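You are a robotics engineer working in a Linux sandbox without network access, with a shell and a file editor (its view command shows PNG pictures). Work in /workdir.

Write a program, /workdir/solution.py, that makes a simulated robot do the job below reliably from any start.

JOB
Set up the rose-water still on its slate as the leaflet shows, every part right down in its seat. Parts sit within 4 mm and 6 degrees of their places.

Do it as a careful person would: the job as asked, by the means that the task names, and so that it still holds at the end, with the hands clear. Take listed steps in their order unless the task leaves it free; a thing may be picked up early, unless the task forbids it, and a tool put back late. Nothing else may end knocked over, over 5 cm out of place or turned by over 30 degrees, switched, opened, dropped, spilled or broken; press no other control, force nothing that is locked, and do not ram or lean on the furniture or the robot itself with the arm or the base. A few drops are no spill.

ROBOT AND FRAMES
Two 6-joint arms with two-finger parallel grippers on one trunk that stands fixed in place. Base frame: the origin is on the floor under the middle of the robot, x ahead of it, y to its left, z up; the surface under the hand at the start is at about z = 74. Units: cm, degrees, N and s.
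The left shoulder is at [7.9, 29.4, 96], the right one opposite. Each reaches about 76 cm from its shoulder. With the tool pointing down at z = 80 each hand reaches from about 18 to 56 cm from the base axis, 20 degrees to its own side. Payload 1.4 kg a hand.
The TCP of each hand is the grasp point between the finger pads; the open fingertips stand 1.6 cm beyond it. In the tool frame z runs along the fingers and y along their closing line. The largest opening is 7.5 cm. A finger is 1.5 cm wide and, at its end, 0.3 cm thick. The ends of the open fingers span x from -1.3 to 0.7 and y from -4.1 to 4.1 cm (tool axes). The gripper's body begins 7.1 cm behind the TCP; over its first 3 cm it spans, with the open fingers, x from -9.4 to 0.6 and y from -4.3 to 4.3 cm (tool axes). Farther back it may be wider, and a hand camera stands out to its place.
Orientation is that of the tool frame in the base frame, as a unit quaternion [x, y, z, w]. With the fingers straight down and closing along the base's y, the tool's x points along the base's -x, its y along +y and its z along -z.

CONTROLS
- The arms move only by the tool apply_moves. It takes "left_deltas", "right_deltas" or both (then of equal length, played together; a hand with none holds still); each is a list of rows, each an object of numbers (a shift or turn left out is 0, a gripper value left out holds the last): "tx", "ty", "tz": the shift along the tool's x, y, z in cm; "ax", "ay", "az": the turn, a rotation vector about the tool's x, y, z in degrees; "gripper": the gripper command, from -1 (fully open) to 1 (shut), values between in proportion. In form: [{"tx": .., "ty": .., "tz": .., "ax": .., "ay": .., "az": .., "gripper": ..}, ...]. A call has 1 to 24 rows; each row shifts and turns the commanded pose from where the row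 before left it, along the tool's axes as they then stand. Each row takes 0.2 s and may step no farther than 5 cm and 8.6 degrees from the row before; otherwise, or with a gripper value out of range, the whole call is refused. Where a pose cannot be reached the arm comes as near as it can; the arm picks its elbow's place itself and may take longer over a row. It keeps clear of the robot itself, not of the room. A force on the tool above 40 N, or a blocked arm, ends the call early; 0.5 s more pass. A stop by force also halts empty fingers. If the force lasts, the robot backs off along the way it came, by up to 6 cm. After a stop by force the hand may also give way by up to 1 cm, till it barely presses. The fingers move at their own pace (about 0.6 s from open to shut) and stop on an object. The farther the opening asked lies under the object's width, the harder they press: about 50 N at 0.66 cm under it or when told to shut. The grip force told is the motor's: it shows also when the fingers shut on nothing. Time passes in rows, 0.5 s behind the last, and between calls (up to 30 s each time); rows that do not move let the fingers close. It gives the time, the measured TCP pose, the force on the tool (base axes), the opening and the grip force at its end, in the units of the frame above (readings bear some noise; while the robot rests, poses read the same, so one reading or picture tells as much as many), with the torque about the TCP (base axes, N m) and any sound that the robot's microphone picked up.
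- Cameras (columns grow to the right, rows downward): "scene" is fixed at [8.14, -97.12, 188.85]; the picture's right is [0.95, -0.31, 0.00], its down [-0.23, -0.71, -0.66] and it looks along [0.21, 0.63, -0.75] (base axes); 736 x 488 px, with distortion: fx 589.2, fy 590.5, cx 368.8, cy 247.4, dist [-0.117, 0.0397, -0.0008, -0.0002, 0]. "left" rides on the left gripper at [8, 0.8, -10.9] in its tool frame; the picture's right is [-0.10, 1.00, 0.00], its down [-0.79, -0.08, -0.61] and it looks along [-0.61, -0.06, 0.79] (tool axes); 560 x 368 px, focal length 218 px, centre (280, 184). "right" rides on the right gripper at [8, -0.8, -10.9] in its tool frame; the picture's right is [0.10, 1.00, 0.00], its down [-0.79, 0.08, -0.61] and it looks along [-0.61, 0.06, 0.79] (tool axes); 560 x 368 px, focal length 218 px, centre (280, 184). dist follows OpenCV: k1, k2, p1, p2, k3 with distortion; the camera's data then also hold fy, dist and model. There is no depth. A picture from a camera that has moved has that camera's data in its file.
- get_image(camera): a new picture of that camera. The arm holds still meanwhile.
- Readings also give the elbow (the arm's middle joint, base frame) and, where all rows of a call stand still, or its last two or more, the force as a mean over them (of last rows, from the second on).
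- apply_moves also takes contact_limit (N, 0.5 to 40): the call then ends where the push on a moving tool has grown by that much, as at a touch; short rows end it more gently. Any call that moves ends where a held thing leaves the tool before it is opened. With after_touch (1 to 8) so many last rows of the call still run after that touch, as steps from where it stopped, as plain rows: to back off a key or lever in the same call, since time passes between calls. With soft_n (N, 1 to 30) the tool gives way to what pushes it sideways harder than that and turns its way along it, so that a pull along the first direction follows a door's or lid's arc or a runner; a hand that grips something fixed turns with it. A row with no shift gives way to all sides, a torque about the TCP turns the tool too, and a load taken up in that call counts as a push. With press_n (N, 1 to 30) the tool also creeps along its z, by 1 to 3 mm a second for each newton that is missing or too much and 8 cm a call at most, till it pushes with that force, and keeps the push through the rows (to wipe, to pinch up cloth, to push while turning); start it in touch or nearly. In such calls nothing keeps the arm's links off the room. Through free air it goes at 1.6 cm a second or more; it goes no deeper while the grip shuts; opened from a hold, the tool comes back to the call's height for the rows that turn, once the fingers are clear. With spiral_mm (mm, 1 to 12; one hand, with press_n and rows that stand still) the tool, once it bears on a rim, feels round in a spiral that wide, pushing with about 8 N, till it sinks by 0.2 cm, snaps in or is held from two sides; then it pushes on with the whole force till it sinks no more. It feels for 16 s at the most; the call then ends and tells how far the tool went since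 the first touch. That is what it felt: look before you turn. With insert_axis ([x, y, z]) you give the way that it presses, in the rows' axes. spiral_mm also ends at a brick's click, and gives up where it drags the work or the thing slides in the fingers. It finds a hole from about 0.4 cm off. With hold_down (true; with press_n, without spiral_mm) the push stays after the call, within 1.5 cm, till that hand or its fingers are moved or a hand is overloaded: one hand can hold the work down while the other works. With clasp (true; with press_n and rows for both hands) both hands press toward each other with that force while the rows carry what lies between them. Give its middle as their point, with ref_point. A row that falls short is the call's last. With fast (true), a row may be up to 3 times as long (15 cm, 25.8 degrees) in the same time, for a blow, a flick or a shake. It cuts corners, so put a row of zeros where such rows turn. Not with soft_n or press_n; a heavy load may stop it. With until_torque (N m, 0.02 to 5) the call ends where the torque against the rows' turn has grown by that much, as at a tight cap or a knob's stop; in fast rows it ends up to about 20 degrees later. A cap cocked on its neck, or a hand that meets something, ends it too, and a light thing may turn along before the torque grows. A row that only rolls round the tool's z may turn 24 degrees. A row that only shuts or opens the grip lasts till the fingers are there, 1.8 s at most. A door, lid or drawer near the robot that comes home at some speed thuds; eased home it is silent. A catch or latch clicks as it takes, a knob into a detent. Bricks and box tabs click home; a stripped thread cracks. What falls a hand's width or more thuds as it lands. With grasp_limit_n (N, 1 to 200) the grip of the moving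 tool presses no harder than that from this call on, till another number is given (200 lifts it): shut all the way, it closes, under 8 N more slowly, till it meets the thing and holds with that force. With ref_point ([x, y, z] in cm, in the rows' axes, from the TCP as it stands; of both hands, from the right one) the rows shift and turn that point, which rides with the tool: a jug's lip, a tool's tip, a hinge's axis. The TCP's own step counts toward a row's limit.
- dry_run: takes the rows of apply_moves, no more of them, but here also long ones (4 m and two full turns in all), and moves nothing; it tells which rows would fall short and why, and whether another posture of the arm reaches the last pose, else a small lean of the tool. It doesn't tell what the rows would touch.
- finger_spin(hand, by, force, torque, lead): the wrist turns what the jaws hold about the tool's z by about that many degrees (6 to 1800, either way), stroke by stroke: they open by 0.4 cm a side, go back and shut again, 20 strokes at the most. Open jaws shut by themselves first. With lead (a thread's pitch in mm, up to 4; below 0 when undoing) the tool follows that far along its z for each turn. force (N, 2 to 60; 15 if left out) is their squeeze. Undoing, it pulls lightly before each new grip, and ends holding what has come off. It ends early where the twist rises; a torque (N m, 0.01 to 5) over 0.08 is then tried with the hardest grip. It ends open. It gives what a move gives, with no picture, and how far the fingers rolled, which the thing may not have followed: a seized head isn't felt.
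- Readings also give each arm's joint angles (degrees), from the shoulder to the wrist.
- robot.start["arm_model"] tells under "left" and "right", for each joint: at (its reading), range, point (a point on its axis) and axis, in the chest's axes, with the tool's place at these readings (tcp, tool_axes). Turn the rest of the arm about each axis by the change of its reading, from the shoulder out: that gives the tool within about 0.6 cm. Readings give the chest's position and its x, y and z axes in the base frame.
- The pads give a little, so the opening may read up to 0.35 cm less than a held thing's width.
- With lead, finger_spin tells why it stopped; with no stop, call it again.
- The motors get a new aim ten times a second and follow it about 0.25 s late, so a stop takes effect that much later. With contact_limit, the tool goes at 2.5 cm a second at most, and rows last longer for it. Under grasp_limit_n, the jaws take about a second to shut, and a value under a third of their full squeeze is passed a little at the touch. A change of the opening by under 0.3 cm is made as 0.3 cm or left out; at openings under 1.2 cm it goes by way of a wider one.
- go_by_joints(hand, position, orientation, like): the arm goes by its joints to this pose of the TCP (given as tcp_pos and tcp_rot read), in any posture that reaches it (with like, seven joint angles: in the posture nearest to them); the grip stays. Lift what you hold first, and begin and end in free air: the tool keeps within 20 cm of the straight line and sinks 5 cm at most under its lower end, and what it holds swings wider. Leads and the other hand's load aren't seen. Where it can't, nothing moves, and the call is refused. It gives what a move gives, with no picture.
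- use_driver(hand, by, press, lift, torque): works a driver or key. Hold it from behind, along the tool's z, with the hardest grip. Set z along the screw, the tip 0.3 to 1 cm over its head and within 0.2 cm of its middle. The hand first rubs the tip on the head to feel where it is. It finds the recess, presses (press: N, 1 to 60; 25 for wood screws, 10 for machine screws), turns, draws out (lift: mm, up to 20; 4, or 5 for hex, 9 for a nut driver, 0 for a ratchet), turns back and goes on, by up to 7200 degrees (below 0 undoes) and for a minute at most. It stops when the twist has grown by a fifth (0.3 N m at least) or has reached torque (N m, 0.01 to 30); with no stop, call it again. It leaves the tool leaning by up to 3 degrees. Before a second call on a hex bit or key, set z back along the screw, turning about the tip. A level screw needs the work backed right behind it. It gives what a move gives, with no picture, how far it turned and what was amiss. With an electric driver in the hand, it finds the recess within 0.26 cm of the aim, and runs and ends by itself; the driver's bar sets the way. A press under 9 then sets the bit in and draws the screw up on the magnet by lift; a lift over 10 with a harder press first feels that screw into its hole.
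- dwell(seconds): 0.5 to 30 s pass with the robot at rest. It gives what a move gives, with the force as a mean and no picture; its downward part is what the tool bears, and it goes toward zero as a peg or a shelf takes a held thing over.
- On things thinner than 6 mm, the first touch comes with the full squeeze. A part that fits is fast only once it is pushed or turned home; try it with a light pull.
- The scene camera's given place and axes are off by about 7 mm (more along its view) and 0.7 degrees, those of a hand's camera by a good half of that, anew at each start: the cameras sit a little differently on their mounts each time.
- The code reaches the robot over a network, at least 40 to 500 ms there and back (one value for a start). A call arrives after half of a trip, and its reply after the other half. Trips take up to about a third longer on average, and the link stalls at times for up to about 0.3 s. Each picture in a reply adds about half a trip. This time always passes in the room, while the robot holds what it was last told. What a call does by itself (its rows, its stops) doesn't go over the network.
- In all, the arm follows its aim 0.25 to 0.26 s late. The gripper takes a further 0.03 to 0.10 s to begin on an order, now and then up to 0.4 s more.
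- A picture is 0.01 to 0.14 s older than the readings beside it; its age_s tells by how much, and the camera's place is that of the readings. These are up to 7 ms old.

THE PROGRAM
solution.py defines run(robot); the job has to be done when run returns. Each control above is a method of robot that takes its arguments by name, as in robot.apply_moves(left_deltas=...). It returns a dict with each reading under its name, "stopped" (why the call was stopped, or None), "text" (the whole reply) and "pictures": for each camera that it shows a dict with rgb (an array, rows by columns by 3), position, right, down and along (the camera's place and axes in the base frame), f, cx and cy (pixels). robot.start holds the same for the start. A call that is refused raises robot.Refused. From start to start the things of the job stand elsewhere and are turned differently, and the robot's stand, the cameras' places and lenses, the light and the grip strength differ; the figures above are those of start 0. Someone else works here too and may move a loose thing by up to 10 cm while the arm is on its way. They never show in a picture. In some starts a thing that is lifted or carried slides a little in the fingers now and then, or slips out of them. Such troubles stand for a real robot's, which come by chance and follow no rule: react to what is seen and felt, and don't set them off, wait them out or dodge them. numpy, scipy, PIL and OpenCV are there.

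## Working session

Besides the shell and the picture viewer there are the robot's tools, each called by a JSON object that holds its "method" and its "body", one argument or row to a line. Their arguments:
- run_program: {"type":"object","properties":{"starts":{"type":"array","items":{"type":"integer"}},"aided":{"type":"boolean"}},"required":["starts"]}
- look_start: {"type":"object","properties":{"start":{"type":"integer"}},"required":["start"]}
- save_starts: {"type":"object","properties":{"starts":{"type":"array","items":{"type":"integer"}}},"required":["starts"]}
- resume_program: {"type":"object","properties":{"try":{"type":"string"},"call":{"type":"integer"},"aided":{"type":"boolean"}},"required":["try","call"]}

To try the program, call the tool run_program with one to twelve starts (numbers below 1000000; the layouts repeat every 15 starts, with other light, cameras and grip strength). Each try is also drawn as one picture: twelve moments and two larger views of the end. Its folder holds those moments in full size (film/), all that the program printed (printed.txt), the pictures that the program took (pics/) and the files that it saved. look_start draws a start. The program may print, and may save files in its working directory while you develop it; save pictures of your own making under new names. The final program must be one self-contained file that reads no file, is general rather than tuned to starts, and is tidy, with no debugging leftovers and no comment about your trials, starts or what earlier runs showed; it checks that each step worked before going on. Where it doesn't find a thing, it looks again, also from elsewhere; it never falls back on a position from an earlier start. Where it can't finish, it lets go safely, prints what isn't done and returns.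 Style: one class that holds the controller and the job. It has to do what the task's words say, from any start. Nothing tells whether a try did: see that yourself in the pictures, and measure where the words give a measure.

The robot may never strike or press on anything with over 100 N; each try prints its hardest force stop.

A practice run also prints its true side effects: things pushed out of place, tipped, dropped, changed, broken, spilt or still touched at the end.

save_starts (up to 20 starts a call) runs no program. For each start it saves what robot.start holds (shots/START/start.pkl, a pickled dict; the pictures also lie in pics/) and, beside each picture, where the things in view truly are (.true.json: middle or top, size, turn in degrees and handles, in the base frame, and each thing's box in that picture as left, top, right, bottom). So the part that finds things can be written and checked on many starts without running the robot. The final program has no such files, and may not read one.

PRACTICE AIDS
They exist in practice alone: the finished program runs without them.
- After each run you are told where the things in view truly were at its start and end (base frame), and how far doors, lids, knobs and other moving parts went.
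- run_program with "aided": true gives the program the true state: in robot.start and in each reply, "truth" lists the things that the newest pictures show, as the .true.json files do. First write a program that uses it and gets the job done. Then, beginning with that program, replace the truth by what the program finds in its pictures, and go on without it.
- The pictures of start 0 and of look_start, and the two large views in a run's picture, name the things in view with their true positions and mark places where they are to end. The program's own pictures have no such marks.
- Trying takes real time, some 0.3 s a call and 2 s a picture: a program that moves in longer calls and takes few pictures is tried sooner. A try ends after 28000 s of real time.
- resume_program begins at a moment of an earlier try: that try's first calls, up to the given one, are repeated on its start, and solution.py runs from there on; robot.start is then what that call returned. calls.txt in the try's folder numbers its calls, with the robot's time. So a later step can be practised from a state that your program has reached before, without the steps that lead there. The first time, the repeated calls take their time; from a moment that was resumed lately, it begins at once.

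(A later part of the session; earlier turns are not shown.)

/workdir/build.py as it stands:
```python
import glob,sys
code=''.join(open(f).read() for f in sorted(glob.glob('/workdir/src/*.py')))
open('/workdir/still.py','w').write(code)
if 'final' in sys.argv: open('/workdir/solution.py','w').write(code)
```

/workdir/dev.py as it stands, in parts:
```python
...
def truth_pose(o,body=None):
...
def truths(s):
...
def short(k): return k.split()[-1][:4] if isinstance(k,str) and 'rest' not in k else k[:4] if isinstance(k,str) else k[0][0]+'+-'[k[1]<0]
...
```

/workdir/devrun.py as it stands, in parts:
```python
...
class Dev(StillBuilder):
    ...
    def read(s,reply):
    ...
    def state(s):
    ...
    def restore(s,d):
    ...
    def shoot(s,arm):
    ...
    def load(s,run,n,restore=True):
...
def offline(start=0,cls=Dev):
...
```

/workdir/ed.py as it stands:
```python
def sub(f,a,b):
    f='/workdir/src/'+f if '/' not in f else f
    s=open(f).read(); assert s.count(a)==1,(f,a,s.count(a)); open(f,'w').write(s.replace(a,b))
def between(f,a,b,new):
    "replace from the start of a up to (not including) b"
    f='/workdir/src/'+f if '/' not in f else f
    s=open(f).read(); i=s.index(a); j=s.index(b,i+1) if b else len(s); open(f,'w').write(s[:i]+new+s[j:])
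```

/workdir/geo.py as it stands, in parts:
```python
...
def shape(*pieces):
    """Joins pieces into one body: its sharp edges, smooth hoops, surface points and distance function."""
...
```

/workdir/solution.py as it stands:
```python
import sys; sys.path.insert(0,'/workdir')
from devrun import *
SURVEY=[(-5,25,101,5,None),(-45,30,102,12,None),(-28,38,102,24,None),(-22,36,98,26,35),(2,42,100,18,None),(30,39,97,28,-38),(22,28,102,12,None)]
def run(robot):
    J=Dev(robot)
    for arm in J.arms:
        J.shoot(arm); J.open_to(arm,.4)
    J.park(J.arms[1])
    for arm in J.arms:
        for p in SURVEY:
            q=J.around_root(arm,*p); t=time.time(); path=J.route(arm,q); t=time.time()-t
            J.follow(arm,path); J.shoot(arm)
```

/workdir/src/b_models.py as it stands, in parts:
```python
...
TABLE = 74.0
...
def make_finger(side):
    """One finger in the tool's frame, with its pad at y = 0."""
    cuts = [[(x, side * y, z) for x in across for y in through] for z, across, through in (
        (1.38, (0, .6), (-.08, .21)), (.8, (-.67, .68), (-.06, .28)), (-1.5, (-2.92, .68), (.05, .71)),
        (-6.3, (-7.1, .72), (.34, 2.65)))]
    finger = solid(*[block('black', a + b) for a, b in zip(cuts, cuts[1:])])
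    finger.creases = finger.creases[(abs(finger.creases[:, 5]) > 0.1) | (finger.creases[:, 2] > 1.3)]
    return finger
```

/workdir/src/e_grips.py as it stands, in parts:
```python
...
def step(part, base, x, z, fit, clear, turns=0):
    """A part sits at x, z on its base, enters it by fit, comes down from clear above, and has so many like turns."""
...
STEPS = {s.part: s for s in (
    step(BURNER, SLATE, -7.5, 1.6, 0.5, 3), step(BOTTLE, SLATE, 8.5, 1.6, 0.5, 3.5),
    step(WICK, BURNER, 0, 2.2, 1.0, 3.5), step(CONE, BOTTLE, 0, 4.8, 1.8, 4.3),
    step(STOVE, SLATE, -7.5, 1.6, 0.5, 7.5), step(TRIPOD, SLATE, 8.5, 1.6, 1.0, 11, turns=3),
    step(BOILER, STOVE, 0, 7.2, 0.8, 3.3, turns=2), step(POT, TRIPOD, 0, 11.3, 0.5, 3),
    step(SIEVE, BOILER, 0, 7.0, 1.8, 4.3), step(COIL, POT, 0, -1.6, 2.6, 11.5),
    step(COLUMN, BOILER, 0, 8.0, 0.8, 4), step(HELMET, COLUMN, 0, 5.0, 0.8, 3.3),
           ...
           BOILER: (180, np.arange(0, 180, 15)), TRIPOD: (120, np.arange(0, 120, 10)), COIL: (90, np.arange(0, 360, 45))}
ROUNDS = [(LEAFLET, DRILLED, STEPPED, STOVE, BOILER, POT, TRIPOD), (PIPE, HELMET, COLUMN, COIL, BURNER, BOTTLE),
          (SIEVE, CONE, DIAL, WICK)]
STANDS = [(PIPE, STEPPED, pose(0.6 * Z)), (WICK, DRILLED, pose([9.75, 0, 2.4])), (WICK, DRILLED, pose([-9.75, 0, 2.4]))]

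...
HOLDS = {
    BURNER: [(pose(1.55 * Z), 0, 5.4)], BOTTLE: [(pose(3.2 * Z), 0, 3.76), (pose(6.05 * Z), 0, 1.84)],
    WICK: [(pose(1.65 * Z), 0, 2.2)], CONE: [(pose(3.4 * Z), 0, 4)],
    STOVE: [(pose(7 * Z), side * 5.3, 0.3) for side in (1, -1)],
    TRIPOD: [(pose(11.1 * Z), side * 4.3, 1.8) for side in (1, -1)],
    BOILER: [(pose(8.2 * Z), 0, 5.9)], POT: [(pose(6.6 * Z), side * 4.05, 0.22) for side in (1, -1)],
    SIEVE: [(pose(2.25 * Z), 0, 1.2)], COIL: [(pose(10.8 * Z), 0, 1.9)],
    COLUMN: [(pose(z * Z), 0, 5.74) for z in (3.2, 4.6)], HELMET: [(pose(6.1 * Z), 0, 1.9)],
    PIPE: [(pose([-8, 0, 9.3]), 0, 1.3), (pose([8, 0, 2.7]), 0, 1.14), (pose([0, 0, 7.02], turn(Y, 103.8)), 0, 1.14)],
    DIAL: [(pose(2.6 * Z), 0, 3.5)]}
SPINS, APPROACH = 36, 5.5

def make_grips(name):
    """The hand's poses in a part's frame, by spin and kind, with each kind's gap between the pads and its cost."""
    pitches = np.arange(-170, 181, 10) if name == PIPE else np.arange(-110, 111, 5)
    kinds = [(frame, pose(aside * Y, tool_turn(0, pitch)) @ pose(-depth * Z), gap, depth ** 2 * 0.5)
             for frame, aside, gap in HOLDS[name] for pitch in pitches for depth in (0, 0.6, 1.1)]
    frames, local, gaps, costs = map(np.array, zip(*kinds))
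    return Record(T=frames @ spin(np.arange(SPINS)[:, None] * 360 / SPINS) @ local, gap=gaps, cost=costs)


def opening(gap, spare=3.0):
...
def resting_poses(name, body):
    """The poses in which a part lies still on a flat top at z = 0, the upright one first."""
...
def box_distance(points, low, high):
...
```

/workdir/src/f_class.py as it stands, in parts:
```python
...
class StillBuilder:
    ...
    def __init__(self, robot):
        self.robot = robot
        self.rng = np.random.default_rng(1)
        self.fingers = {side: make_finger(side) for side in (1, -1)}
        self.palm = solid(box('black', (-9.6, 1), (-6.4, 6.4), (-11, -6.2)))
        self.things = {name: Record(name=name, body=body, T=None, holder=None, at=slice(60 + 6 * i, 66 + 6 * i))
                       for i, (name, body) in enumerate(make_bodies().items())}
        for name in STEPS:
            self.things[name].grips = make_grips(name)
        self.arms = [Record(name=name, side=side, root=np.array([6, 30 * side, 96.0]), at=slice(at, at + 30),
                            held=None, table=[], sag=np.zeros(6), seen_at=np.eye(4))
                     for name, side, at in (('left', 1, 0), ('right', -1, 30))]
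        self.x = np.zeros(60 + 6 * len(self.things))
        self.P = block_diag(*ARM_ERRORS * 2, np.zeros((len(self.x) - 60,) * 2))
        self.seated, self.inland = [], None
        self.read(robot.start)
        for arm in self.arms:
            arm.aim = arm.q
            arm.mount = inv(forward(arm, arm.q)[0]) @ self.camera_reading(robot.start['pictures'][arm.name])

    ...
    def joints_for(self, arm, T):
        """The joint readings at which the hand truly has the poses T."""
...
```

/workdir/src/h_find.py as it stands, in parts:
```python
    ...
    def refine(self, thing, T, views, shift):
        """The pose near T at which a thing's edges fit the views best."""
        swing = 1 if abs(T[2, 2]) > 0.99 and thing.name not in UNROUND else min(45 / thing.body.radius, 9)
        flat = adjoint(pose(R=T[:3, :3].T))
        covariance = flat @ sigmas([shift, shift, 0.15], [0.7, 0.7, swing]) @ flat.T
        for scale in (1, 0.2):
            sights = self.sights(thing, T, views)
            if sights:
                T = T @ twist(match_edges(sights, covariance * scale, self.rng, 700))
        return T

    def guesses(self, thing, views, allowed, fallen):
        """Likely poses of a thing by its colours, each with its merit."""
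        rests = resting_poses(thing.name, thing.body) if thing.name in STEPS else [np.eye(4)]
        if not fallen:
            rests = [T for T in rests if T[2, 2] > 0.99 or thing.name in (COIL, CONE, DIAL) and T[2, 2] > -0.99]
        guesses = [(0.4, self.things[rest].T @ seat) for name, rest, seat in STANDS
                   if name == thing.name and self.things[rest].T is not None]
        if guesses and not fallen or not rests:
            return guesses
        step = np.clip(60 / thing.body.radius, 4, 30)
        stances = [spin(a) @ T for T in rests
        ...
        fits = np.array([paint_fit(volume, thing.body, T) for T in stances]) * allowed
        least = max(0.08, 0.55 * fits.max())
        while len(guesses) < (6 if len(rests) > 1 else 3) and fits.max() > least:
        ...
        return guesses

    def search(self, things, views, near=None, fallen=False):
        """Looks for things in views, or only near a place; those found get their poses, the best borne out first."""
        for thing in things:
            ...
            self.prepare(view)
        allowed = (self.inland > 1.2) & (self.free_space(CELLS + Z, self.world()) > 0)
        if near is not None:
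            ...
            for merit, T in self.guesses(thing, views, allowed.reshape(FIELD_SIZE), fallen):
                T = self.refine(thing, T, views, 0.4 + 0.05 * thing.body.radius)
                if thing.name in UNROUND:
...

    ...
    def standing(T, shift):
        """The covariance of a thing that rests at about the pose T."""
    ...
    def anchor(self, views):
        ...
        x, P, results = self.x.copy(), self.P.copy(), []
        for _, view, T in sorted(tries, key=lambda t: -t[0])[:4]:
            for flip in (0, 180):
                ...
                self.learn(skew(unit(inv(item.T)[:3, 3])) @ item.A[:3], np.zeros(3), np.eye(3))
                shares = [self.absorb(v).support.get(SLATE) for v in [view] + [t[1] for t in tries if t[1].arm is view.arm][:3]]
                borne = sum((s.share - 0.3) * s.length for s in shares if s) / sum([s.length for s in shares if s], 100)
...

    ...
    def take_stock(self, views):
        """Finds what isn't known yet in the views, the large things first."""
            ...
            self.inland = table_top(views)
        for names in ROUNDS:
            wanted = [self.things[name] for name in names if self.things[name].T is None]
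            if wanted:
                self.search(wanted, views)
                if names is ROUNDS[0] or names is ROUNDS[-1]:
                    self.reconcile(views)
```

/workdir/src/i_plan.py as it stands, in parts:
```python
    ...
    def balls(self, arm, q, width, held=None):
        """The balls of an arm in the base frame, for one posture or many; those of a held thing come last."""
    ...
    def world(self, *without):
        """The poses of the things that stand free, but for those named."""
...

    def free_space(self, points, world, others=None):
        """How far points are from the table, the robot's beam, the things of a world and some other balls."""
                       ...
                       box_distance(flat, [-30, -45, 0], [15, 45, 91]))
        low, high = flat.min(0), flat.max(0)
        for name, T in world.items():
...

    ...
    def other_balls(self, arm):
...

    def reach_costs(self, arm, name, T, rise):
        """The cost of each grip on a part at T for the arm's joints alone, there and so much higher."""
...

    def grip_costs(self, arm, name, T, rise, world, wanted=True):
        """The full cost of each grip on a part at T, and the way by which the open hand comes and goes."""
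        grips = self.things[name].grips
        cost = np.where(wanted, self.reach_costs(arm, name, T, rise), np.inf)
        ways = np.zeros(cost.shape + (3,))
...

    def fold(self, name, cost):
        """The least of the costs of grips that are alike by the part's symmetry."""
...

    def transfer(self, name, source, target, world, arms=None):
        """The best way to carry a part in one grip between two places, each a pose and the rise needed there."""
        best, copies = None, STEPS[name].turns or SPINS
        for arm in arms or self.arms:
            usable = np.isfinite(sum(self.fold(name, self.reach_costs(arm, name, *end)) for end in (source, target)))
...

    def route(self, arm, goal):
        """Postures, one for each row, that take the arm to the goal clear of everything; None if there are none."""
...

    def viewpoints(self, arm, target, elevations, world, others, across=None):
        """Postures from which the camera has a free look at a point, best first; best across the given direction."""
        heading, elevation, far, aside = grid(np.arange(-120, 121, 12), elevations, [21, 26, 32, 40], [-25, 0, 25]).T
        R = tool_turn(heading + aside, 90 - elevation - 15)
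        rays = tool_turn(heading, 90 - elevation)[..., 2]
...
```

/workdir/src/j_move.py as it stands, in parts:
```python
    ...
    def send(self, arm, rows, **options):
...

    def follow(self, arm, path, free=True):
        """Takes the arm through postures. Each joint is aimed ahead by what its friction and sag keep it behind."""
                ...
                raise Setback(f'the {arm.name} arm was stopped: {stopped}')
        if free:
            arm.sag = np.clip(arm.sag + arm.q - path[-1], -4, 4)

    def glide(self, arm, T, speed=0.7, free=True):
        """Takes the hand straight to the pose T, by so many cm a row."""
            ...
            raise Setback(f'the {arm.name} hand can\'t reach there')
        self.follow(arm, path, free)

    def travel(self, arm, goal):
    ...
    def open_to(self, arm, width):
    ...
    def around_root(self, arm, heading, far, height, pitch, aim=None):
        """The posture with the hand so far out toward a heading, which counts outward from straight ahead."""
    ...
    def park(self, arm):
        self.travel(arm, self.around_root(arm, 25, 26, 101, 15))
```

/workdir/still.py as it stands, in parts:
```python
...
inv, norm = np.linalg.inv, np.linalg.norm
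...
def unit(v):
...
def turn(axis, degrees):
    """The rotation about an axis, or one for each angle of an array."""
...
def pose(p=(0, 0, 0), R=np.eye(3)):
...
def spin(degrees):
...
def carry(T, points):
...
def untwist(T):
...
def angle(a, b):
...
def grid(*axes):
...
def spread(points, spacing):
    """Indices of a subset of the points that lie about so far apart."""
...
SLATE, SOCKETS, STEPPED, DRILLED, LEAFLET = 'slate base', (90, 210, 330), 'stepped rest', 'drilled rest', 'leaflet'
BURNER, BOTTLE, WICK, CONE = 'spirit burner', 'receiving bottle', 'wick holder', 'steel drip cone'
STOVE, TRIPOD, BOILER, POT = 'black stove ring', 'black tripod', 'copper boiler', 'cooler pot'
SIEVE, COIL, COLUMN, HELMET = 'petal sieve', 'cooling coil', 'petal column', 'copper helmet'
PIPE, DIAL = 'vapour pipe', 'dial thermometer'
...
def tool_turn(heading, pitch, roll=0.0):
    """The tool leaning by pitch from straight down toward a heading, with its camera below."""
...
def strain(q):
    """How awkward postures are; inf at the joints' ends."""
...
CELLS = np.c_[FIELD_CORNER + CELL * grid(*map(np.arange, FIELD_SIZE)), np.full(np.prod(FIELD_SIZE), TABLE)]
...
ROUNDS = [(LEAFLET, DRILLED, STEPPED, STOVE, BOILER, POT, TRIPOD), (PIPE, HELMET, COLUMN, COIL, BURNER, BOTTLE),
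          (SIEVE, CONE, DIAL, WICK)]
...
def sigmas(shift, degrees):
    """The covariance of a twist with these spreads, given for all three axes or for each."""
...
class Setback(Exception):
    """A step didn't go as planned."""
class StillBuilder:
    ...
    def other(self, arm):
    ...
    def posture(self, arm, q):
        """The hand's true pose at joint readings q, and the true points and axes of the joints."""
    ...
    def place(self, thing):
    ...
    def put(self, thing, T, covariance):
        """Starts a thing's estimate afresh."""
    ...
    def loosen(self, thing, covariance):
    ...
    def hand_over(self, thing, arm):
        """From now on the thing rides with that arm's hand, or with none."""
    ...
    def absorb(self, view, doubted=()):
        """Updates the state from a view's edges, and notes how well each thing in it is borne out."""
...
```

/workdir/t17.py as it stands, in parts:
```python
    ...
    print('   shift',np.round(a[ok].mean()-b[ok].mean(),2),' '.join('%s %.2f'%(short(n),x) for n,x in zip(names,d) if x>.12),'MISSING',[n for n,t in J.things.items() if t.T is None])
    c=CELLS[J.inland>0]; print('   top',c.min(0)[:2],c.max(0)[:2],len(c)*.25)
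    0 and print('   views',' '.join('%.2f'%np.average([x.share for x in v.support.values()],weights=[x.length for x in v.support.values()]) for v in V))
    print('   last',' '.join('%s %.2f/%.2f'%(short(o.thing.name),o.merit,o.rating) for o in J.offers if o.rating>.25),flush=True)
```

View /workdir/v/a.png

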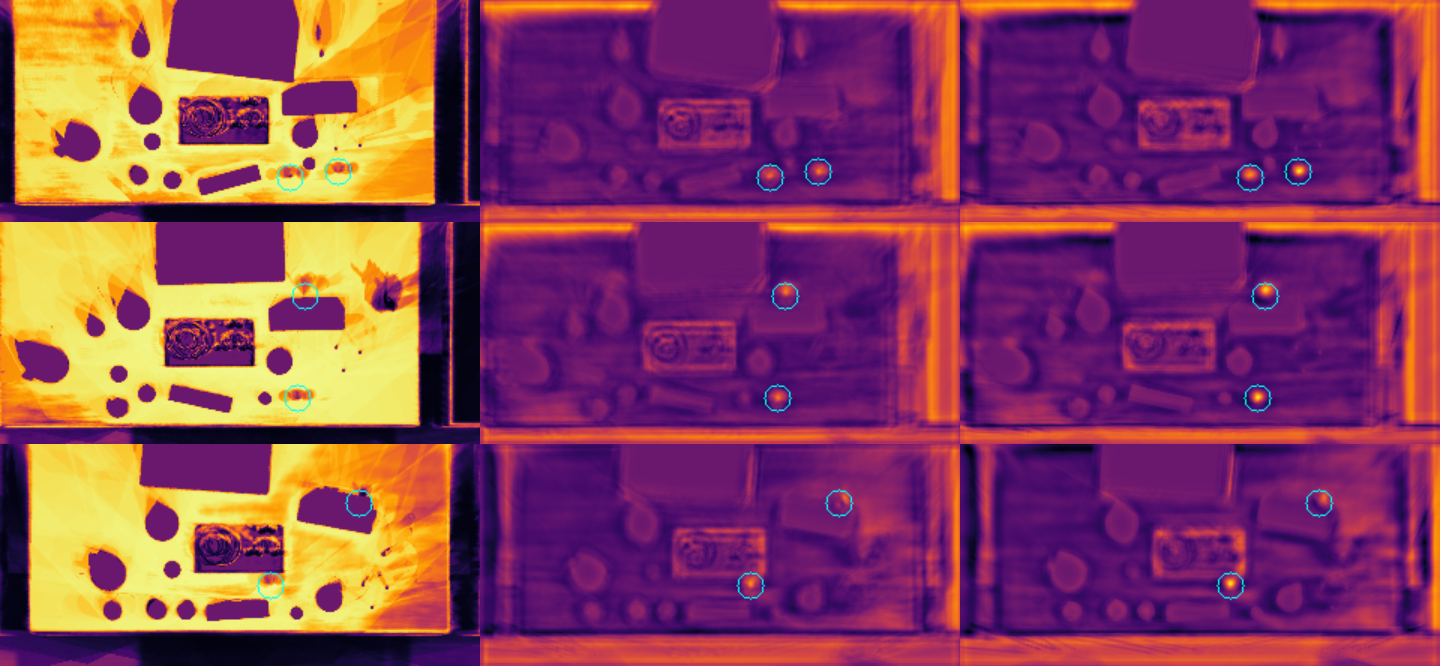

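```bash
cd /workdir && python3 - <<'E'
from ed import *
sub('h_find.py','allowed = (self.inland > 1.2) & (','allowed = (self.inland > 1.2) & (CELLS[:, 0] < 87) & (')
sub('h_find.py','0.4 + 0.05 * thing.body.radius','0.8 + 0.04 * thing.body.radius')
sub('h_find.py','for scale in (1, 0.2):','for scale in (1, 0.1):')
sub('h_find.py','least = max(0.08, 0.55 * fits.max())','least = max(0.08, 0.5 * fits.max())')
sub('h_find.py','''        for names in ROUNDS:
            wanted''','''        for names in ROUNDS + [list(self.things)]:
            wanted''')
sub('h_find.py','for _, view, T in sorted(tries, key=lambda t: -t[0])[:4]:','for _, view, T in sorted(tries, key=lambda t: -t[0])[:3]:')
sub('h_find.py','if t[1].arm is view.arm][:3]]','if t[1].arm is view.arm][:2]]')
sub('/workdir/t17.py',"    c=CELLS[J.inland>0]; print('   top',c.min(0)[:2],c.max(0)[:2],len(c)*.25)\n","    pickle.dump(J.state(),open(run+'/found.pkl','wb'))\n")
E
python3 build.py; export OMP_NUM_THREADS=1 OPENBLAS_NUM_THREADS=1; python3 t17.py runs/008_* runs/009_start1[13] > o1.txt 2>&1 & python3 t17.py runs/009_start19 runs/009_start27 runs/009_start3 runs/009_start8 > o2.txt 2>&1; wait; cat o1.txt o2.txt
```

```text
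runs/008_start2 51s anchor [0.15 0.38 0.14 0.39 0.15 0.38]
   shift (0.56-0.48j) boil 0.14 helm 0.12 dril 0.16 MISSING []
   last siev 0.50/0.63 cone 0.28/0.47 cone 0.23/0.33 ther 0.40/0.46 ther 0.36/0.39 ther 0.32/0.39 ther 0.32/0.31 hold 0.40/0.45
runs/008_start5 50s anchor [0.07 0.41 0.18 0.39 0.17 0.41]
   shift (-0.49+0.47j) burn 0.15 boil 0.15 helm 0.14 coil 0.13 MISSING []
   last siev 0.44/0.61 cone 0.31/0.56 cone 0.28/0.34 cone 0.25/0.27 cone 0.23/0.29 ther 0.40/0.49 ther 0.36/0.25 ther 0.36/0.26 ther 0.33/0.33 ther 0.33/0.41 hold 0.40/0.49
runs/009_start11 51s anchor [0.11 0.38 0.14 0.38 0.16 0.3 ]
   shift (0.23+0.07j) burn 0.15 boil 0.22 colu 0.22 helm 0.28 bott 0.17 cone 0.30 trip 0.19 pot 0.13 coil 0.18 ther 0.18 MISSING []
   last siev 0.45/0.53 cone 0.34/0.29 cone 0.30/0.53 cone 0.25/0.26 ther 0.42/0.46 ther 0.35/0.38 ther 0.32/0.26 hold 0.40/0.45
runs/009_start13 53s anchor [ 0.13  0.27 -0.03  0.27  0.2   0.42]
   shift (-0.65+0.63j) burn 0.13 hold 0.12 boil 0.13 siev 0.13 helm 0.15 trip 0.21 coil 0.42 ther 0.17 MISSING []
   last siev 0.43/0.68 cone 0.30/0.25 cone 0.28/0.56 ther 0.39/0.48 hold 0.40/0.42
runs/009_start19 52s anchor [0.17 0.4  0.17 0.41 0.18 0.4 ]
   shift (0.93-0.23j) cone 0.13 dril 0.17 MISSING []
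   last siev 0.45/0.60 cone 0.26/0.31 cone 0.26/0.55 ther 0.31/0.41 ther 0.30/0.50 ther 0.25/0.33 ther 0.25/0.28 hold 0.40/0.49
runs/009_start27 51s anchor [0.12 0.35 0.15 0.37 0.18 0.38]
   shift (0.29-0.25j) ring 0.13 trip 0.15 coil 0.13 MISSING []
   last siev 0.52/0.57 cone 0.24/0.32 cone 0.24/0.58 ther 0.33/0.56 ther 0.30/0.26 ther 0.25/0.28 hold 0.40/0.50
runs/009_start3 51s anchor [0.14 0.41 0.13 0.4  0.17 0.41]
   shift (-0.95-0.24j) burn 0.13 ring 0.13 helm 0.16 cone 0.22 coil 0.33 pipe 0.13 step 0.15 dril 0.17 MISSING []
   last siev 0.45/0.61 cone 0.29/0.47 cone 0.27/0.27 ther 0.39/0.51 ther 0.35/0.42 ther 0.35/0.25 ther 0.28/0.28 hold 0.40/0.46
runs/009_start8 56s anchor [0.16 0.35 0.16 0.37 0.13 0.38]
   shift (0.72+0.19j) hold 0.13 boil 0.14 colu 0.19 helm 0.17 trip 0.14 coil 0.27 dril 0.16 MISSING ['steel drip cone']
   last cone 0.25/0.27 cone 0.25/0.28
```

```bash
cd /workdir && python3 - <<'E'
from ed import *
sub('e_grips.py','ROUNDS = [(LEAFLET, DRILLED, STEPPED, STOVE, BOILER, POT, TRIPOD), (PIPE, HELMET, COLUMN, COIL, BURNER, BOTTLE),\n          (SIEVE, CONE, DIAL, WICK)]',
'ROUNDS = [(LEAFLET, STOVE, TRIPOD), (DRILLED, STEPPED, BOILER, POT), (PIPE, HELMET, COLUMN, COIL, BURNER, BOTTLE),\n          (SIEVE, CONE, DIAL, WICK)]')
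sub('h_find.py','names is ROUNDS[0] or','names is ROUNDS[1] or')
sub('i_plan.py','    def route(self','''    def seat_pose(self, name):
        """Where a part is to end: on its base as that stands, or will stand, and in line with the slate."""
        def under(base):
            return self.things[base].T if base == SLATE or base in self.seated else self.seat_pose(base)

        R = self.things[SLATE].T[:3, :3]
        if name == PIPE:
            a, b = carry(under(HELMET), [6.8 * Z])[0], carry(under(COIL), [11.8 * Z])[0]
            x = unit(b - a + 5 * R[:, 2])
            y = unit(np.cross(R[:, 2], x))
            return pose((a + b) / 2 - 3.7 * R[:, 2], np.c_[x, y, np.cross(x, y)])
        base, seat = under(STEPS[name].base), STEPS[name].seat
        return pose(carry(base, [seat[:3, 3] + STEPS[name].fit * Z])[0] - STEPS[name].fit * R[:, 2], R)

    def world_before(self, name):
        """The poses of the free things as they will be when it is a part's turn."""
        earlier = list(STEPS)[:list(STEPS).index(name)]
        return {**self.world(), **{part: self.seat_pose(part) for part in earlier if part not in self.seated}}

    def route(self''')
E
python3 build.py
cat > lay.py <<'E'
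"offline builder with the things of a layout at their true places"
from devrun import *
def layout(s):
    J=offline(s); R={int(r.split('start')[1])%15:r for r in glob.glob('/workdir/runs/*') if os.path.exists(r+'/found.pkl')}
    if s in R:
        J.restore(pickle.load(open(R[s]+'/found.pkl','rb'))); J.x[:60]=0; return J
    TT=truths(s)
    for n,o in TT.items(): J.put(J.things[n],truth_pose(o),sigmas(.05,.1))
    S=J.things[SLATE].T; J.put(J.things[LEAFLET],pose([S[0,3]+18,S[1,3],74],turn(Z,-93)),sigmas(.05,.1))
    if DRILLED not in TT and WICK in TT: J.put(J.things[DRILLED],truth_pose(TT[WICK])@pose([9.75,0,-2.4]),sigmas(.05,.1))
    J.inland=np.minimum(np.minimum(CELLS[:,0]-S[0,3]+26.5,68-abs(CELLS[:,1]-S[1,3])),20).clip(0)
    return J
E
cat > t19.py <<'E'
from lay import *
for s in map(int,sys.argv[1:]):
    J=layout(s); out=[]; t=time.time()
    for n,st in STEPS.items():
        th=J.things[n]
        if th.T is None: out.append(short(n)+' ?'); continue
        p=J.transfer(n,(th.T,4),(J.seat_pose(n),st.clear),J.world_before(n))
        if p: out.append('%s %s%.1f/%d'%(short(n),p.arm.name[0],p.cost,angle((th.T@p.grip)[:3,2],-Z)))
        else: out.append('%s NONE(%d,%d)'%(short(n).upper(),*th.T[:2,3]))
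    print(s,'%.0fs'%(time.time()-t),' '.join(out),flush=True)
E
export OMP_NUM_THREADS=1 OPENBLAS_NUM_THREADS=1; python3 t19.py 0 1 2 3 4 5 6 7 > o1.txt 2>&1 & python3 t19.py 8 9 10 11 12 13 14 > o2.txt 2>&1; wait; cat o1.txt o2.txt
```

```text
0 21s burn l1.1/35 bott r0.3/45 HOLD NONE(66,-20) cone r0.1/45 ring l0.6/34 trip r0.2/34 boil l1.6/39 pot r0.6/29 siev l1.4/34 coil r0.1/45 colu l1.4/40 helm l0.8/39 pipe r0.4/46 THER NONE(65,-4)
1 19s burn l1.0/40 bott r0.9/39 HOLD NONE(61,-17) cone r1.1/50 ring l0.5/29 trip r0.3/34 boil l1.3/39 pot r0.7/29 siev l1.3/34 coil r0.6/49 colu l1.3/39 helm l0.8/34 pipe l0.4/40 THER NONE(67,-16)
2 15s burn r1.6/44 bott r0.4/44 HOLD NONE(67,-32) cone r1.6/50 ring l1.6/44 trip r0.4/35 boil l1.6/48 pot r0.7/29 siev l2.5/50 coil r0.5/50 colu l1.5/49 helm r1.2/54 pipe r0.4/46 THER NONE(63,-48)
3 22s burn l1.0/29 bott l0.4/45 HOLD NONE(62,-13) cone r1.2/50 ring l0.8/34 trip r0.5/35 boil l1.2/38 pot r0.8/34 siev l1.3/35 COIL NONE(66,-42) colu l1.3/39 helm l0.8/34 pipe l0.6/38 ther l0.6/44
4 14s burn r1.3/44 bott r0.4/45 HOLD NONE(65,-36) cone r3.7/55 ring l1.5/44 trip r0.3/35 boil l2.4/49 pot r0.8/34 siev l2.3/50 coil r0.2/49 colu l1.7/49 helm l1.3/60 pipe r0.5/46 THER NONE(74,-52)
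5 22s burn l1.5/35 bott r0.2/40 hold r6.2/29 cone r0.1/39 ring l0.8/35 trip r0.3/30 boil l1.7/39 pot r0.5/25 siev r1.4/40 coil r1.1/54 COLU NONE(68,-5) helm l0.9/50 pipe r0.3/38 ther r1.0/50
6 21s burn l1.1/39 bott r0.3/39 hold r7.3/39 cone r1.3/49 ring l0.7/34 trip r0.3/29 boil l1.4/39 pot r0.5/29 siev l1.8/39 coil r1.3/54 colu l2.8/59 helm l0.8/45 pipe r0.3/38 ther r1.3/54
Traceback (most recent call last):
  File "/workdir/t19.py", line 3, in <module>
    J=layout(s); out=[]; t=time.time()
  File "/workdir/lay.py", line 9, in layout
    S=J.things[SLATE].T; J.put(J.things[LEAFLET],pose([S[0,3]+18,S[1,3],74],turn(Z,-93)),sigmas(.05,.1))
                                                       ~^^^^^
TypeError: 'NoneType' object is not subscriptable
8 13s burn l1.3/45 bott r0.6/45 hold r7.1/64 cone ? ring l1.3/44 trip r0.6/39 boil l1.4/39 pot r1.0/34 siev l1.7/40 coil r0.4/54 colu l1.3/44 helm l1.0/50 pipe r0.6/52 ther l1.7/55
9 15s burn l1.8/34 bott r0.4/45 HOLD NONE(68,-25) cone r0.3/39 ring l1.2/39 trip r0.4/34 boil l1.4/45 pot r0.8/35 siev l2.1/39 coil r1.7/59 colu l2.0/54 helm l1.0/50 pipe r0.5/46 THER NONE(51,-23)
10 21s burn l1.2/40 bott r0.4/35 HOLD NONE(66,-25) cone r1.0/29 ring l0.7/34 trip r0.3/29 boil l1.3/40 pot r0.5/29 siev l3.5/50 coil r1.0/54 colu l1.8/50 helm l1.0/45 pipe r0.2/38 THER NONE(69,-6)
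11 19s burn l0.9/39 bott r0.5/45 HOLD NONE(62,-12) cone r0.7/50 ring l0.7/34 trip r0.5/40 boil l1.2/39 pot r0.9/34 siev l1.5/35 coil r1.1/54 COLU NONE(79,40) helm l0.8/34 pipe l0.5/37 THER NONE(69,-23)
12 19s burn l1.1/34 bott r0.6/39 HOLD NONE(61,-15) cone r1.0/30 ring l0.5/30 trip r0.4/35 boil l1.5/39 pot r0.7/29 siev l2.1/40 coil r1.9/64 colu l3.7/64 helm l0.8/35 pipe l0.4/39 ther l0.6/45
13 22s burn l0.9/35 bott r0.4/45 HOLD NONE(60,-16) cone r0.2/45 ring l0.5/30 trip r0.4/35 boil l1.2/39 pot r0.7/29 siev l1.4/35 coil r1.9/65 colu l3.1/64 helm l0.8/35 pipe l0.4/37 ther l2.2/55
14 19s burn l1.0/39 bott r0.5/39 HOLD NONE(61,-17) cone r0.4/39 ring l0.9/39 trip r0.4/34 boil l1.3/40 pot r0.7/29 siev l1.7/40 coil r1.1/54 colu l2.6/59 helm l0.7/39 pipe l0.4/40 THER NONE(54,-24)
```

```bash
cd /workdir && python3 - <<'E'
from devrun import *
M=[];A=[]
for run in sorted(glob.glob('runs/00[89]_*')):
    st,TT=pickle.load(open(run+'/cal.pkl','rb'))
    for a,at in (('left',0),('right',30)):
        x=st['x'][at:at+30].reshape(5,6); m=st['arms'][a]['mount']; M.append(np.r_[m[:3,:3]@x[4,:3],np.degrees(m[:3,:3]@x[4,3:])]); A.append(np.r_[np.degrees(x[0]),np.degrees(x[1]),x[2,:3],np.degrees(x[2,3:])])
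M=np.array(M);A=np.array(A); print('mount',M.mean(0),M.std(0)); print(A.mean(0)); print(A.std(0))
s=pickle.load(open('shots/0/start.pkl','rb')); print([j['range'] for j in s['arm_model']['left']['joints']] if 'joints' in s['arm_model']['left'] else s['arm_model']['left'])
E
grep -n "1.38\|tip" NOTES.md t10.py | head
```

```text
mount [ 0.01  0.11 -0.2   0.07  0.15 -0.07] [0.33 0.21 0.33 0.23 0.19 0.29]
[ 0.05  0.14  0.18 -0.11 -0.13  0.14  0.    0.04  0.02  0.08  0.22  0.    0.02 -0.06 -0.26 -0.05 -0.82 -0.02]
[0.12 0.26 0.22 1.92 0.97 2.31 0.   0.01 0.02 0.1  0.27 0.   0.87 0.25 0.21 0.14 0.23 0.18]
{'at': [16.05, 13.17, 0.0, 91.93, 75.89, 89.53, 15.95], 'range': [[-148.0, 173.0], [-88.0, 118.0], [0.0, 0.0], [2.0, 175.0], [-88.0, 88.0], [2.0, 178.0], [-118.0, 118.0]], 'point': [[6.0, 30.0, -4.09], [7.92, 29.44, 0.0], [7.92, 29.44, 0.0], [13.7, 27.78, 25.71], [37.94, 20.81, 25.12], [41.61, 19.76, 17.65], [37.75, 20.84, 14.19]], 'axis': [[0.0, 0.0, -1.0], [0.2764, 0.961, 0.0], [0.0, 0.0, 0.0], [0.2764, 0.961, 0.0], [0.2764, 0.961, 0.0], [0.9609, -0.2764, -0.0171], [0.0187, 0.0031, 0.9998]], 'slides': [False, False, False, False, False, False, False], 'tcp': [33.1, 20.8, 1.17], 'tool_axes': [[-0.9998, 0.0016, 0.0187], [0.0016, 1.0, -0.0031], [-0.0187, -0.0031, -0.9998]]}
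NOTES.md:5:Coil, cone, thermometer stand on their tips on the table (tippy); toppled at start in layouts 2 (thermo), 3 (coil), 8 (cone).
```

```bash
cd /workdir && python3 - <<'E'
from ed import *
between('b_models.py','        (1.38, (0, .6)','    finger = solid','''        (1.58, (0, .6), (-.08, .21)), (1, (-.67, .68), (-.06, .28)), (-1.3, (-2.92, .68), (.05, .71)),
        (-6.1, (-7.1, .72), (.34, 2.65)))]
''')
sub('b_models.py','finger.creases[:, 2] > 1.3)','finger.creases[:, 2] > 1.5)')
sub('f_class.py','(-11, -6.2)','(-11, -6)')
sub('e_grips.py','WICK: [(pose(1.65 * Z), 0, 2.2)]','WICK: [(pose(z * Z), 0, 2.2) for z in (1.6, 1.85)]')
sub('e_grips.py','COIL: [(pose(10.8 * Z), 0, 1.9)],','COIL: [(pose(10.8 * Z), 0, 1.9), (pose(1.3 * Z), 0, 0.86)],')
sub('e_grips.py','for z in (3.2, 4.6)]','for z in (3.5, 5)]')
sub('e_grips.py','step(COIL, POT, 0, -1.6, 2.6, 11.5)','step(COIL, POT, 0, -1.6, 5.9, 11.5)')
between('e_grips.py','    pitches = np.arange(-170','    frames, local','''    pitches = np.arange(-172, 181, 8) if name in (PIPE, COIL) else np.arange(-110, 111, 5)
    kinds = [(frame, pose(aside * Y, tool_turn(0, pitch)) @ pose([-x, 0, -z]), gap, z ** 2 * 0.5)
             for frame, aside, gap in HOLDS[name] for pitch in pitches for x, z in ((0, 0), (0, 0.6), (0.25, 1.1))]
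''')
sub('e_grips.py','SPINS, APPROACH = 36, 5.5','TIPPY = (COIL, CONE, DIAL)\nSPINS, APPROACH, LIFT = 36, 5.5, 4')
sub('h_find.py','thing.name in (COIL, CONE, DIAL)','thing.name in TIPPY')
between('i_plan.py','    def free_space(','        low, high = flat','''    def free_space(self, points, world, others=None, table=TABLE):
        """How far points are from the table, the robot's beam, the things of a world and some other balls."""
        flat = points.reshape(-1, 3)
        d = np.minimum(np.where(flat[:, 0] > 25, flat[:, 2] - table, box_distance(flat, [25, -99, 0], [200, 99, table])),
                       box_distance(flat, [-30, -45, 0], [15, 45, 91]))
''')
between('i_plan.py','    def reach_costs(','    def grip_costs(','''    def reach_costs(self, arm, name, T, rise, wanted=True):
        """The cost of each grip on a part at T for the arm's joints alone, there and so much higher."""
        grips = self.things[name].grips
        hands = T @ grips.T
        cost = np.full(hands.shape[:2], np.inf)
        lowest = carry(hands, [[8.6, 0.85 * arm.side, -11.7], [0, 4, -8.5], [0, -4, -8.5]])[..., 2].min(-1)
        some = wanted & (hands[..., 2, 2] < 0.3) & (lowest > TABLE + 1.6)
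        some &= (hands[..., :2, 2] * (hands[..., :2, 3] - arm.root[:2])).sum(-1) > -15
        cost[some] = sum(strain(self.joints_for(arm, pose(h * Z) @ hands[some])) for h in (0, rise)) / 2
        return cost + ((angle(hands[..., :3, 2], -Z) - 38) / 45) ** 2 + grips.cost / 2

''')
sub('i_plan.py','cost = np.where(wanted, self.reach_costs(arm, name, T, rise), np.inf)','cost = self.reach_costs(arm, name, T, rise, wanted)')
sub('i_plan.py','def transfer(self, name, source, target, world, arms=None):','def transfer(self, name, source, target, world):')
sub('i_plan.py','for arm in arms or self.arms:','for arm in self.arms:')
sub('i_plan.py','    def route(self','''    def staging(self, name, now, later):
        """The best first move of a part, in the world now, to a spot from which it can be seated later."""
        thing, copies = self.things[name], STEPS[name].turns or SPINS
        source, target = (thing.T, LIFT), (self.seat_pose(name), STEPS[name].clear)
        rests = [T for T in resting_poses(name, thing.body) if T[2, 2] > -0.99]
        rest = min(rests, key=lambda T: T[2, 2]) if name in TIPPY else rests[0]
        rest = pose(-carry(rest, [thing.body.centre])[0] * [1, 1, 0]) @ rest
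        cells = CELLS[(self.inland > thing.body.radius + 2) & (CELLS[:, 0] < 64) & (CELLS[:, :2] % 2 == 0).all(1)]
        room = np.min([self.free_space(cells + h * Z, {k: T for k, T in world.items() if k != name}, table=0)
                       for h in (1, 6, 11) for world in (now, later)], axis=0) - thing.body.radius
        order = np.argsort(-np.minimum(room, 7))[:(room > 1.5).sum()]
        order = order[spread(cells[order], 7)]
        ends = [[self.fold(name, self.grip_costs(arm, name, *end, world)[0]) for arm in self.arms]
                for end, world in ((source, now), (target, later))]
        usable = [np.tile(np.isfinite(a) | np.isfinite(b), (copies, 1)) for a, b in zip(*ends)]
        spots = []
        for i in order:
            for heading in np.arange(0, 360, 30) if name in TIPPY or STEPS[name].turns else [0]:
                T = pose(cells[i]) @ spin(heading) @ rest
                here = [self.fold(name, self.reach_costs(arm, name, T, LIFT, some)) for arm, some in zip(self.arms, usable)]
                cost = sum(min((a + b).min() for a, b in zip(end, here)) for end in ends)
                spots.append((cost + max(6 - room[i], 0) / 2, T))
        best = None
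        for tried, (rough, T) in enumerate(sorted(spots, key=lambda spot: spot[0])[:40]):
            if rough >= (best.total if best else np.inf) or best and tried > 7:
                break
            onward = self.transfer(name, (T, LIFT), target, later)
            plan = onward and self.transfer(name, source, (T, LIFT), now)
            if plan and plan.cost + onward.cost < (best.total if best else np.inf):
                best = Record(**vars(plan), total=plan.cost + onward.cost, onward=onward)
        return best

    def route(self''')
sub('/workdir/lay.py',"    TT=truths(s)\n","    TT=truths(s)\n    if SLATE not in TT: return None\n")
E
python3 build.py
cat > t19.py <<'E'
from lay import *
f=lambda p,T:'%s%.1f/%d'%(p.arm.name[0],p.cost,angle((T@p.grip)[:3,2],-Z))
for s in map(int,sys.argv[1:]):
    J=layout(s); out=[]; t=time.time()
    if J is None: continue
    for n in (WICK,COIL,COLUMN,DIAL):
        th=J.things[n]; st=STEPS[n]
        if th.T is None: out.append(short(n)+' ?'); continue
        W=J.world_before(n); p=J.transfer(n,(th.T,4),(J.seat_pose(n),st.clear),W)
        if p: out.append(short(n)+' '+f(p,th.T))
        if not p or p.cost>6:
            o='%s(%d,%d)'%(short(n).upper(),*th.T[:2,3])
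            for tag,now in (('late',W),('early',J.world())):
                p=J.staging(n,now,W)
                if p: o+=' %s %s>(%d,%d,%d)>%s'%(tag,f(p,th.T),*p.target[:2,3],np.degrees(np.arctan2(*p.target[1::-1,2])),f(p.onward,p.target)); break
            out.append(o)
    print(s,'%.0fs'%(time.time()-t),' | '.join(out),flush=True)
E
export OMP_NUM_THREADS=1 OPENBLAS_NUM_THREADS=1; python3 t19.py 0 1 2 3 4 5 6 7 > o1.txt 2>&1 & python3 t19.py 8 9 10 11 12 13 14 > o2.txt 2>&1; wait; cat o1.txt o2.txt
```

```text
0 26s hold r2.4/49 | coil r0.0/44 | colu l1.3/45 | THER(65,-4) early r2.4/45>(32,-28,29)>r1.3/11
1 22s hold r2.3/49 | coil r0.6/52 | colu l1.2/39 | THER(67,-16) late r1.9/39>(32,-22,29)>r1.3/16
2 17s hold r2.2/50 | coil r0.6/52 | colu l1.4/54 | THER(63,-48) late r1.7/41>(38,13,-120)>l1.7/16
3 23s hold r2.8/54 | COIL(66,-42) late r0.9/48>(36,-37,-120)>r2.7/40 | colu l1.2/39 | ther l0.6/44
4 2s hold r2.4/44 | coil r0.2/51 | colu l1.6/54 | ther r5.6/59
5 21s hold r1.6/44 | coil r1.1/51 | COLU(68,-5) early r1.8/53>(38,-68,0)>r1.1/39 | ther r1.0/50
6 2s hold r1.8/50 | coil r1.3/59 | colu l2.7/59 | ther r1.3/54
8 2s hold r2.8/54 | coil r0.3/51 | colu l1.2/44 | ther l1.7/55
9 2s hold r2.4/49 | coil r1.7/59 | colu l2.0/54 | ther l5.0/59
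10 24s hold r2.1/49 | coil r1.0/52 | colu l1.7/50 | THER(69,-6) early r3.0/49>(32,-62,0)>r1.5/11
11 26s hold l2.2/55 | coil r1.1/51 | COLU(79,40) | THER(69,-23) late r1.8/45>(30,-22,29)>r1.6/21
12 2s hold r2.4/49 | coil r2.0/67 | colu l3.3/64 | ther l0.6/45
13 2s hold r2.5/44 | coil r2.0/68 | colu l3.0/64 | ther l2.2/55
14 29s hold r2.4/50 | coil r1.1/52 | colu l2.5/59 | ther l6.4/59 | THER(54,-24) late r0.9/34>(32,-28,29)>r1.3/16
```

```bash
cd /workdir
python3 - <<'E'
from ed import *
sub('i_plan.py','self.inland > thing.body.radius + 2','self.inland > thing.body.radius + 4')
sub('i_plan.py','def viewpoints(self, arm, target, elevations, world, others, across=None):','def viewpoints(self, arm, target, elevations, distances, others, across=None):')
sub('i_plan.py','''        heading, elevation, far, aside = grid(np.arange(-120, 121, 12), elevations, [21, 26, 32, 40], [-25, 0, 25]).T
''','''        world = self.world()
        heading, elevation, far, aside = grid(np.arange(-120, 121, 12), elevations, distances, [-25, 0, 25]).T
''')
sub('j_move.py','''        if free:
            arm.sag = np.clip(arm.sag + arm.q - path[-1], -4, 4)
''','''        arm.sag = np.clip(arm.sag + trust * (arm.q - path[-1]), -4, 4)
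''')
sub('j_move.py','def follow(self, arm, path, free=True):','def follow(self, arm, path, trust=0.5):')
sub('j_move.py','speed=0.7, free=True):','speed=0.7, trust=0.8):')
sub('j_move.py','self.follow(arm, path, free)','self.follow(arm, path, trust)')
sub('j_move.py','''        self.travel(arm, self.around_root(arm, 25, 26, 101, 15))
''','''        goal = self.around_root(arm, 25, 26, 101, 15)
        if abs(arm.q - goal).max() > 5:
            self.travel(arm, goal)
''')
s=open('src/h_find.py').read()
s+='''
    def inspect(self, target, count=3):
        """Views of a place from several sides."""
        views = []
        for arm in sorted(self.arms, key=lambda arm: (arm.held is not None, norm(arm.root - target))):
            if len(views) == count or arm.held:
                break
            self.park(self.other(arm))
            self.open_to(arm, 0.4)
            for q in self.viewpoints(arm, target, [58, 45, 70], [33, 40, 48], self.other_balls(arm))[:60]:
                eye = (self.posture(arm, q)[0] @ arm.mount)[:3, 3]
                if len(views) < count and all(angle(eye - target, view.T[:3, 3] - target) > 20 for view in views):
                    path = self.route(arm, q)
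                    if path is not None:
                        self.follow(arm, path)
                        views.append(self.look(arm))
        return views

    def missing(self):
        return [thing for thing in self.things.values() if thing.T is None]

    def survey(self):
        """Looks over the whole table from both hands, and again from elsewhere for what that doesn't show."""
        views = []
        for swerve in (0, 9):
            for arm in self.arms:
                self.park(self.other(arm))
                self.open_to(arm, 0.4)
                for heading, *spot in SURVEY:
                    self.travel(arm, self.around_root(arm, heading + swerve, *spot))
                    views.append(self.shoot(arm))
                    if self.inland is not None:
                        self.absorb(views[-1])
            self.take_stock(views)
            if self.inland is not None:
                break
        else:
            raise Setback('the slate is nowhere to be seen')
        tried = []
        while any(thing.name in STEPS for thing in self.missing()) and len(tried) < 6:
            hints = [offer.T[:3, 3] for offer in sorted(self.offers, key=lambda offer: -offer.merit)[:2]]
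            places = hints + list(grid([72, 45], [-30, 30, 0, -55, 55], [TABLE]))
            tried.append(next(p for p in places if all(norm(p - before) > 12 for before in tried)))
            closer = self.inspect(tried[-1] + 2 * Z)
            self.search(self.missing(), closer, tried[-1], fallen=len(tried) > 2)
            views += closer
            if self.missing():
                self.search(self.missing(), views, fallen=len(tried) > 2)

'''
open('src/h_find.py','w').write(s)
sub('e_grips.py','STANDS = [','''# Where a hand goes to look over the table: heading, distance, height, pitch and the heading that it looks toward.
SURVEY = [(22, 28, 102, 12), (30, 39, 97, 28, -38), (2, 42, 100, 18), (-22, 36, 98, 26, 35), (-28, 38, 102, 24),
          (-45, 30, 102, 12), (-5, 25, 101, 5)]
STANDS = [''')
sub('e_grips.py','TIPPY = (','SQUEEZE = {BOTTLE: 18, CONE: 18, DIAL: 18, WICK: 20, SIEVE: 25}\nTIPPY = (')
E
cat > src/k_job.py <<'E'

    # ------------------------------------------------------------------------------------------------ handling

    def plan(self, name):
        """The next move of a part: to its seat if one grip will do, else to a spot for a new grip."""
        thing, world = self.things[name], self.world()
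        direct = self.transfer(name, (thing.T, LIFT), (self.seat_pose(name), STEPS[name].clear), world)
        if direct and direct.cost < 6:
            return direct
        staged = self.staging(name, world, world)
        if not direct and not staged:
            raise Setback(f'no grip reaches both the {name} and its seat')
        return staged if not direct or staged and staged.total + 2.5 < direct.cost else direct

    def confirm(self, arm, thing):
        """Looks at a thing, which has to be where it is thought to be."""
        support = self.look(arm, thing).support.get(thing.name)
        if support and support.share < 0.33:
            raise Setback(f'the {thing.name} isn\'t where it was')

    def pick(self, thing, plan):
        arm = plan.arm
        self.park(self.other(arm))
        self.open_to(arm, opening(plan.gap))
        self.travel(arm, self.joints_for(arm, pose(APPROACH * plan.way) @ thing.T @ plan.grip))
        self.loosen(thing, self.standing(thing.T, 0.2))
        for far in (2, 0):
            self.confirm(arm, thing)
            self.glide(arm, pose(far * plan.way) @ thing.T @ plan.grip, 0.6)
        self.confirm(arm, thing)
        for _ in range(3):
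            miss = (inv(self.hand(arm)) @ thing.T @ plan.grip)[:3, 3]
            if norm(miss) > 0.16:
                self.glide(arm, thing.T @ plan.grip)
        self.send(arm, [{'gripper': 1.0}], grasp_limit_n=SQUEEZE.get(thing.name, 40))
        if not -0.6 < arm.width - plan.gap < 0.4:
            raise Setback(f'the fingers missed the {thing.name}')
        self.hand_over(thing, arm)
        self.loosen(thing, sigmas(0.12, 1.5))
        self.glide(arm, pose(plan.rise * Z) @ self.hand(arm), 0.8, trust=1)
        self.confirm(arm, thing)

    def watch(self, helper, target, hands):
        """Puts the free hand's camera where it sees a place from across the view of the hand that works there."""
        arm = self.other(helper)
        others = np.vstack([self.other_balls(arm), *self.balls(arm, self.joints_for(arm, hands), 7, arm.held)[:, ::2]])
        across = target - (hands[0] @ arm.mount)[:3, 3]
        self.open_to(helper, 0.4)
        for q in self.viewpoints(helper, target, [32, 22, 45, 58], [21, 26, 32, 40, 50], others, across)[:6]:
            path = self.route(helper, q)
            if path is not None:
                return self.follow(helper, path)

    def lower(self, thing, plan):
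        arm, helper, step = plan.arm, self.other(plan.arm), STEPS[thing.name]

        def hand(height):
            return pose(height * Z) @ self.seat_pose(thing.name) @ plan.spin @ inv(thing.T)

        self.watch(helper, self.seat_pose(thing.name)[:3, 3] + step.fit * Z, np.array([hand(0), hand(step.clear)]))
        self.travel(arm, self.joints_for(arm, hand(step.clear)))
        for height in (step.fit + 1.5, step.fit + 0.5):
            self.loosen(thing, sigmas(0.04, 0.5))
            self.confirm(arm, thing)
            self.confirm(helper, thing)
            self.glide(arm, hand(height), 0.5)
        self.confirm(arm, thing)
        self.confirm(helper, thing)
        for _ in range(4):
            if norm((hand(0) @ thing.T - self.place(thing))[:2, 3]) > 0.06:
                self.glide(arm, hand(step.fit + 0.5))
        self.glide(arm, hand(-0.4), 0.25, trust=0)
        self.confirm(arm, thing)
        self.confirm(helper, thing)

    def release(self, thing, plan):
        arm = plan.arm
        self.glide(arm, self.hand(arm), trust=0)
        self.hand_over(thing, None)
        self.open_to(arm, opening(plan.gap))
        self.glide(arm, pose(APPROACH * plan.exit) @ self.hand(arm), 0.7)
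        self.loosen(thing, sigmas(0.12, 1.5))
        self.confirm(arm, thing)
        self.confirm(self.other(arm), thing)
E
python3 build.py
cat >> devrun.py <<'E'
def save(J,tag): pickle.dump(J.state(),open('snap/%s.pkl'%tag,'wb'))
E
cat > solution.py <<'E'
import sys; sys.path.insert(0,'/workdir')
from devrun import *
class D(Dev):
    ncall=0; cur=None
    def off(s):
        th=s.cur
        if th is None: return ''
        T=s.place(th); G=s.seat_pose(th.name); return 'off %s tilt %.1f'%(T[:3,3]-G[:3,3],angle(T[:3,2],Z))
    def glide(s,arm,T,*a,**k):
        super().glide(arm,T,*a,**k); H=s.hand(arm)
        print('  glide err',H[:3,3]-T[:3,3],'%.1f'%np.degrees(norm(untwist(inv(T)@H)[3:])),'F',np.array(s.last[arm.name+'_ft_force']),s.off())
    def look(s,arm,*d):
        v=super().look(arm,*d); print(' look',v.n,arm.name[0],*['%.2f/%d'%(v.support[t.name].share,v.support[t.name].length) for t in d if t.name in v.support],s.off()); return v
def run(robot):
    J=D(robot); t=time.time(); J.survey(); save(J,'survey'); print('survey %.0f'%(time.time()-t),[t.name for t in J.missing()])
    for n in list(STEPS)[:3]:
        th=J.things[n]; J.cur=None; p=J.plan(n); print(n,p.arm.name,'%.1f'%p.cost)
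        J.pick(th,p); print(' width',p.arm.width); J.cur=th; J.lower(th,p); J.release(th,p); J.seated.append(n)
E
```

```text
(no output)
```

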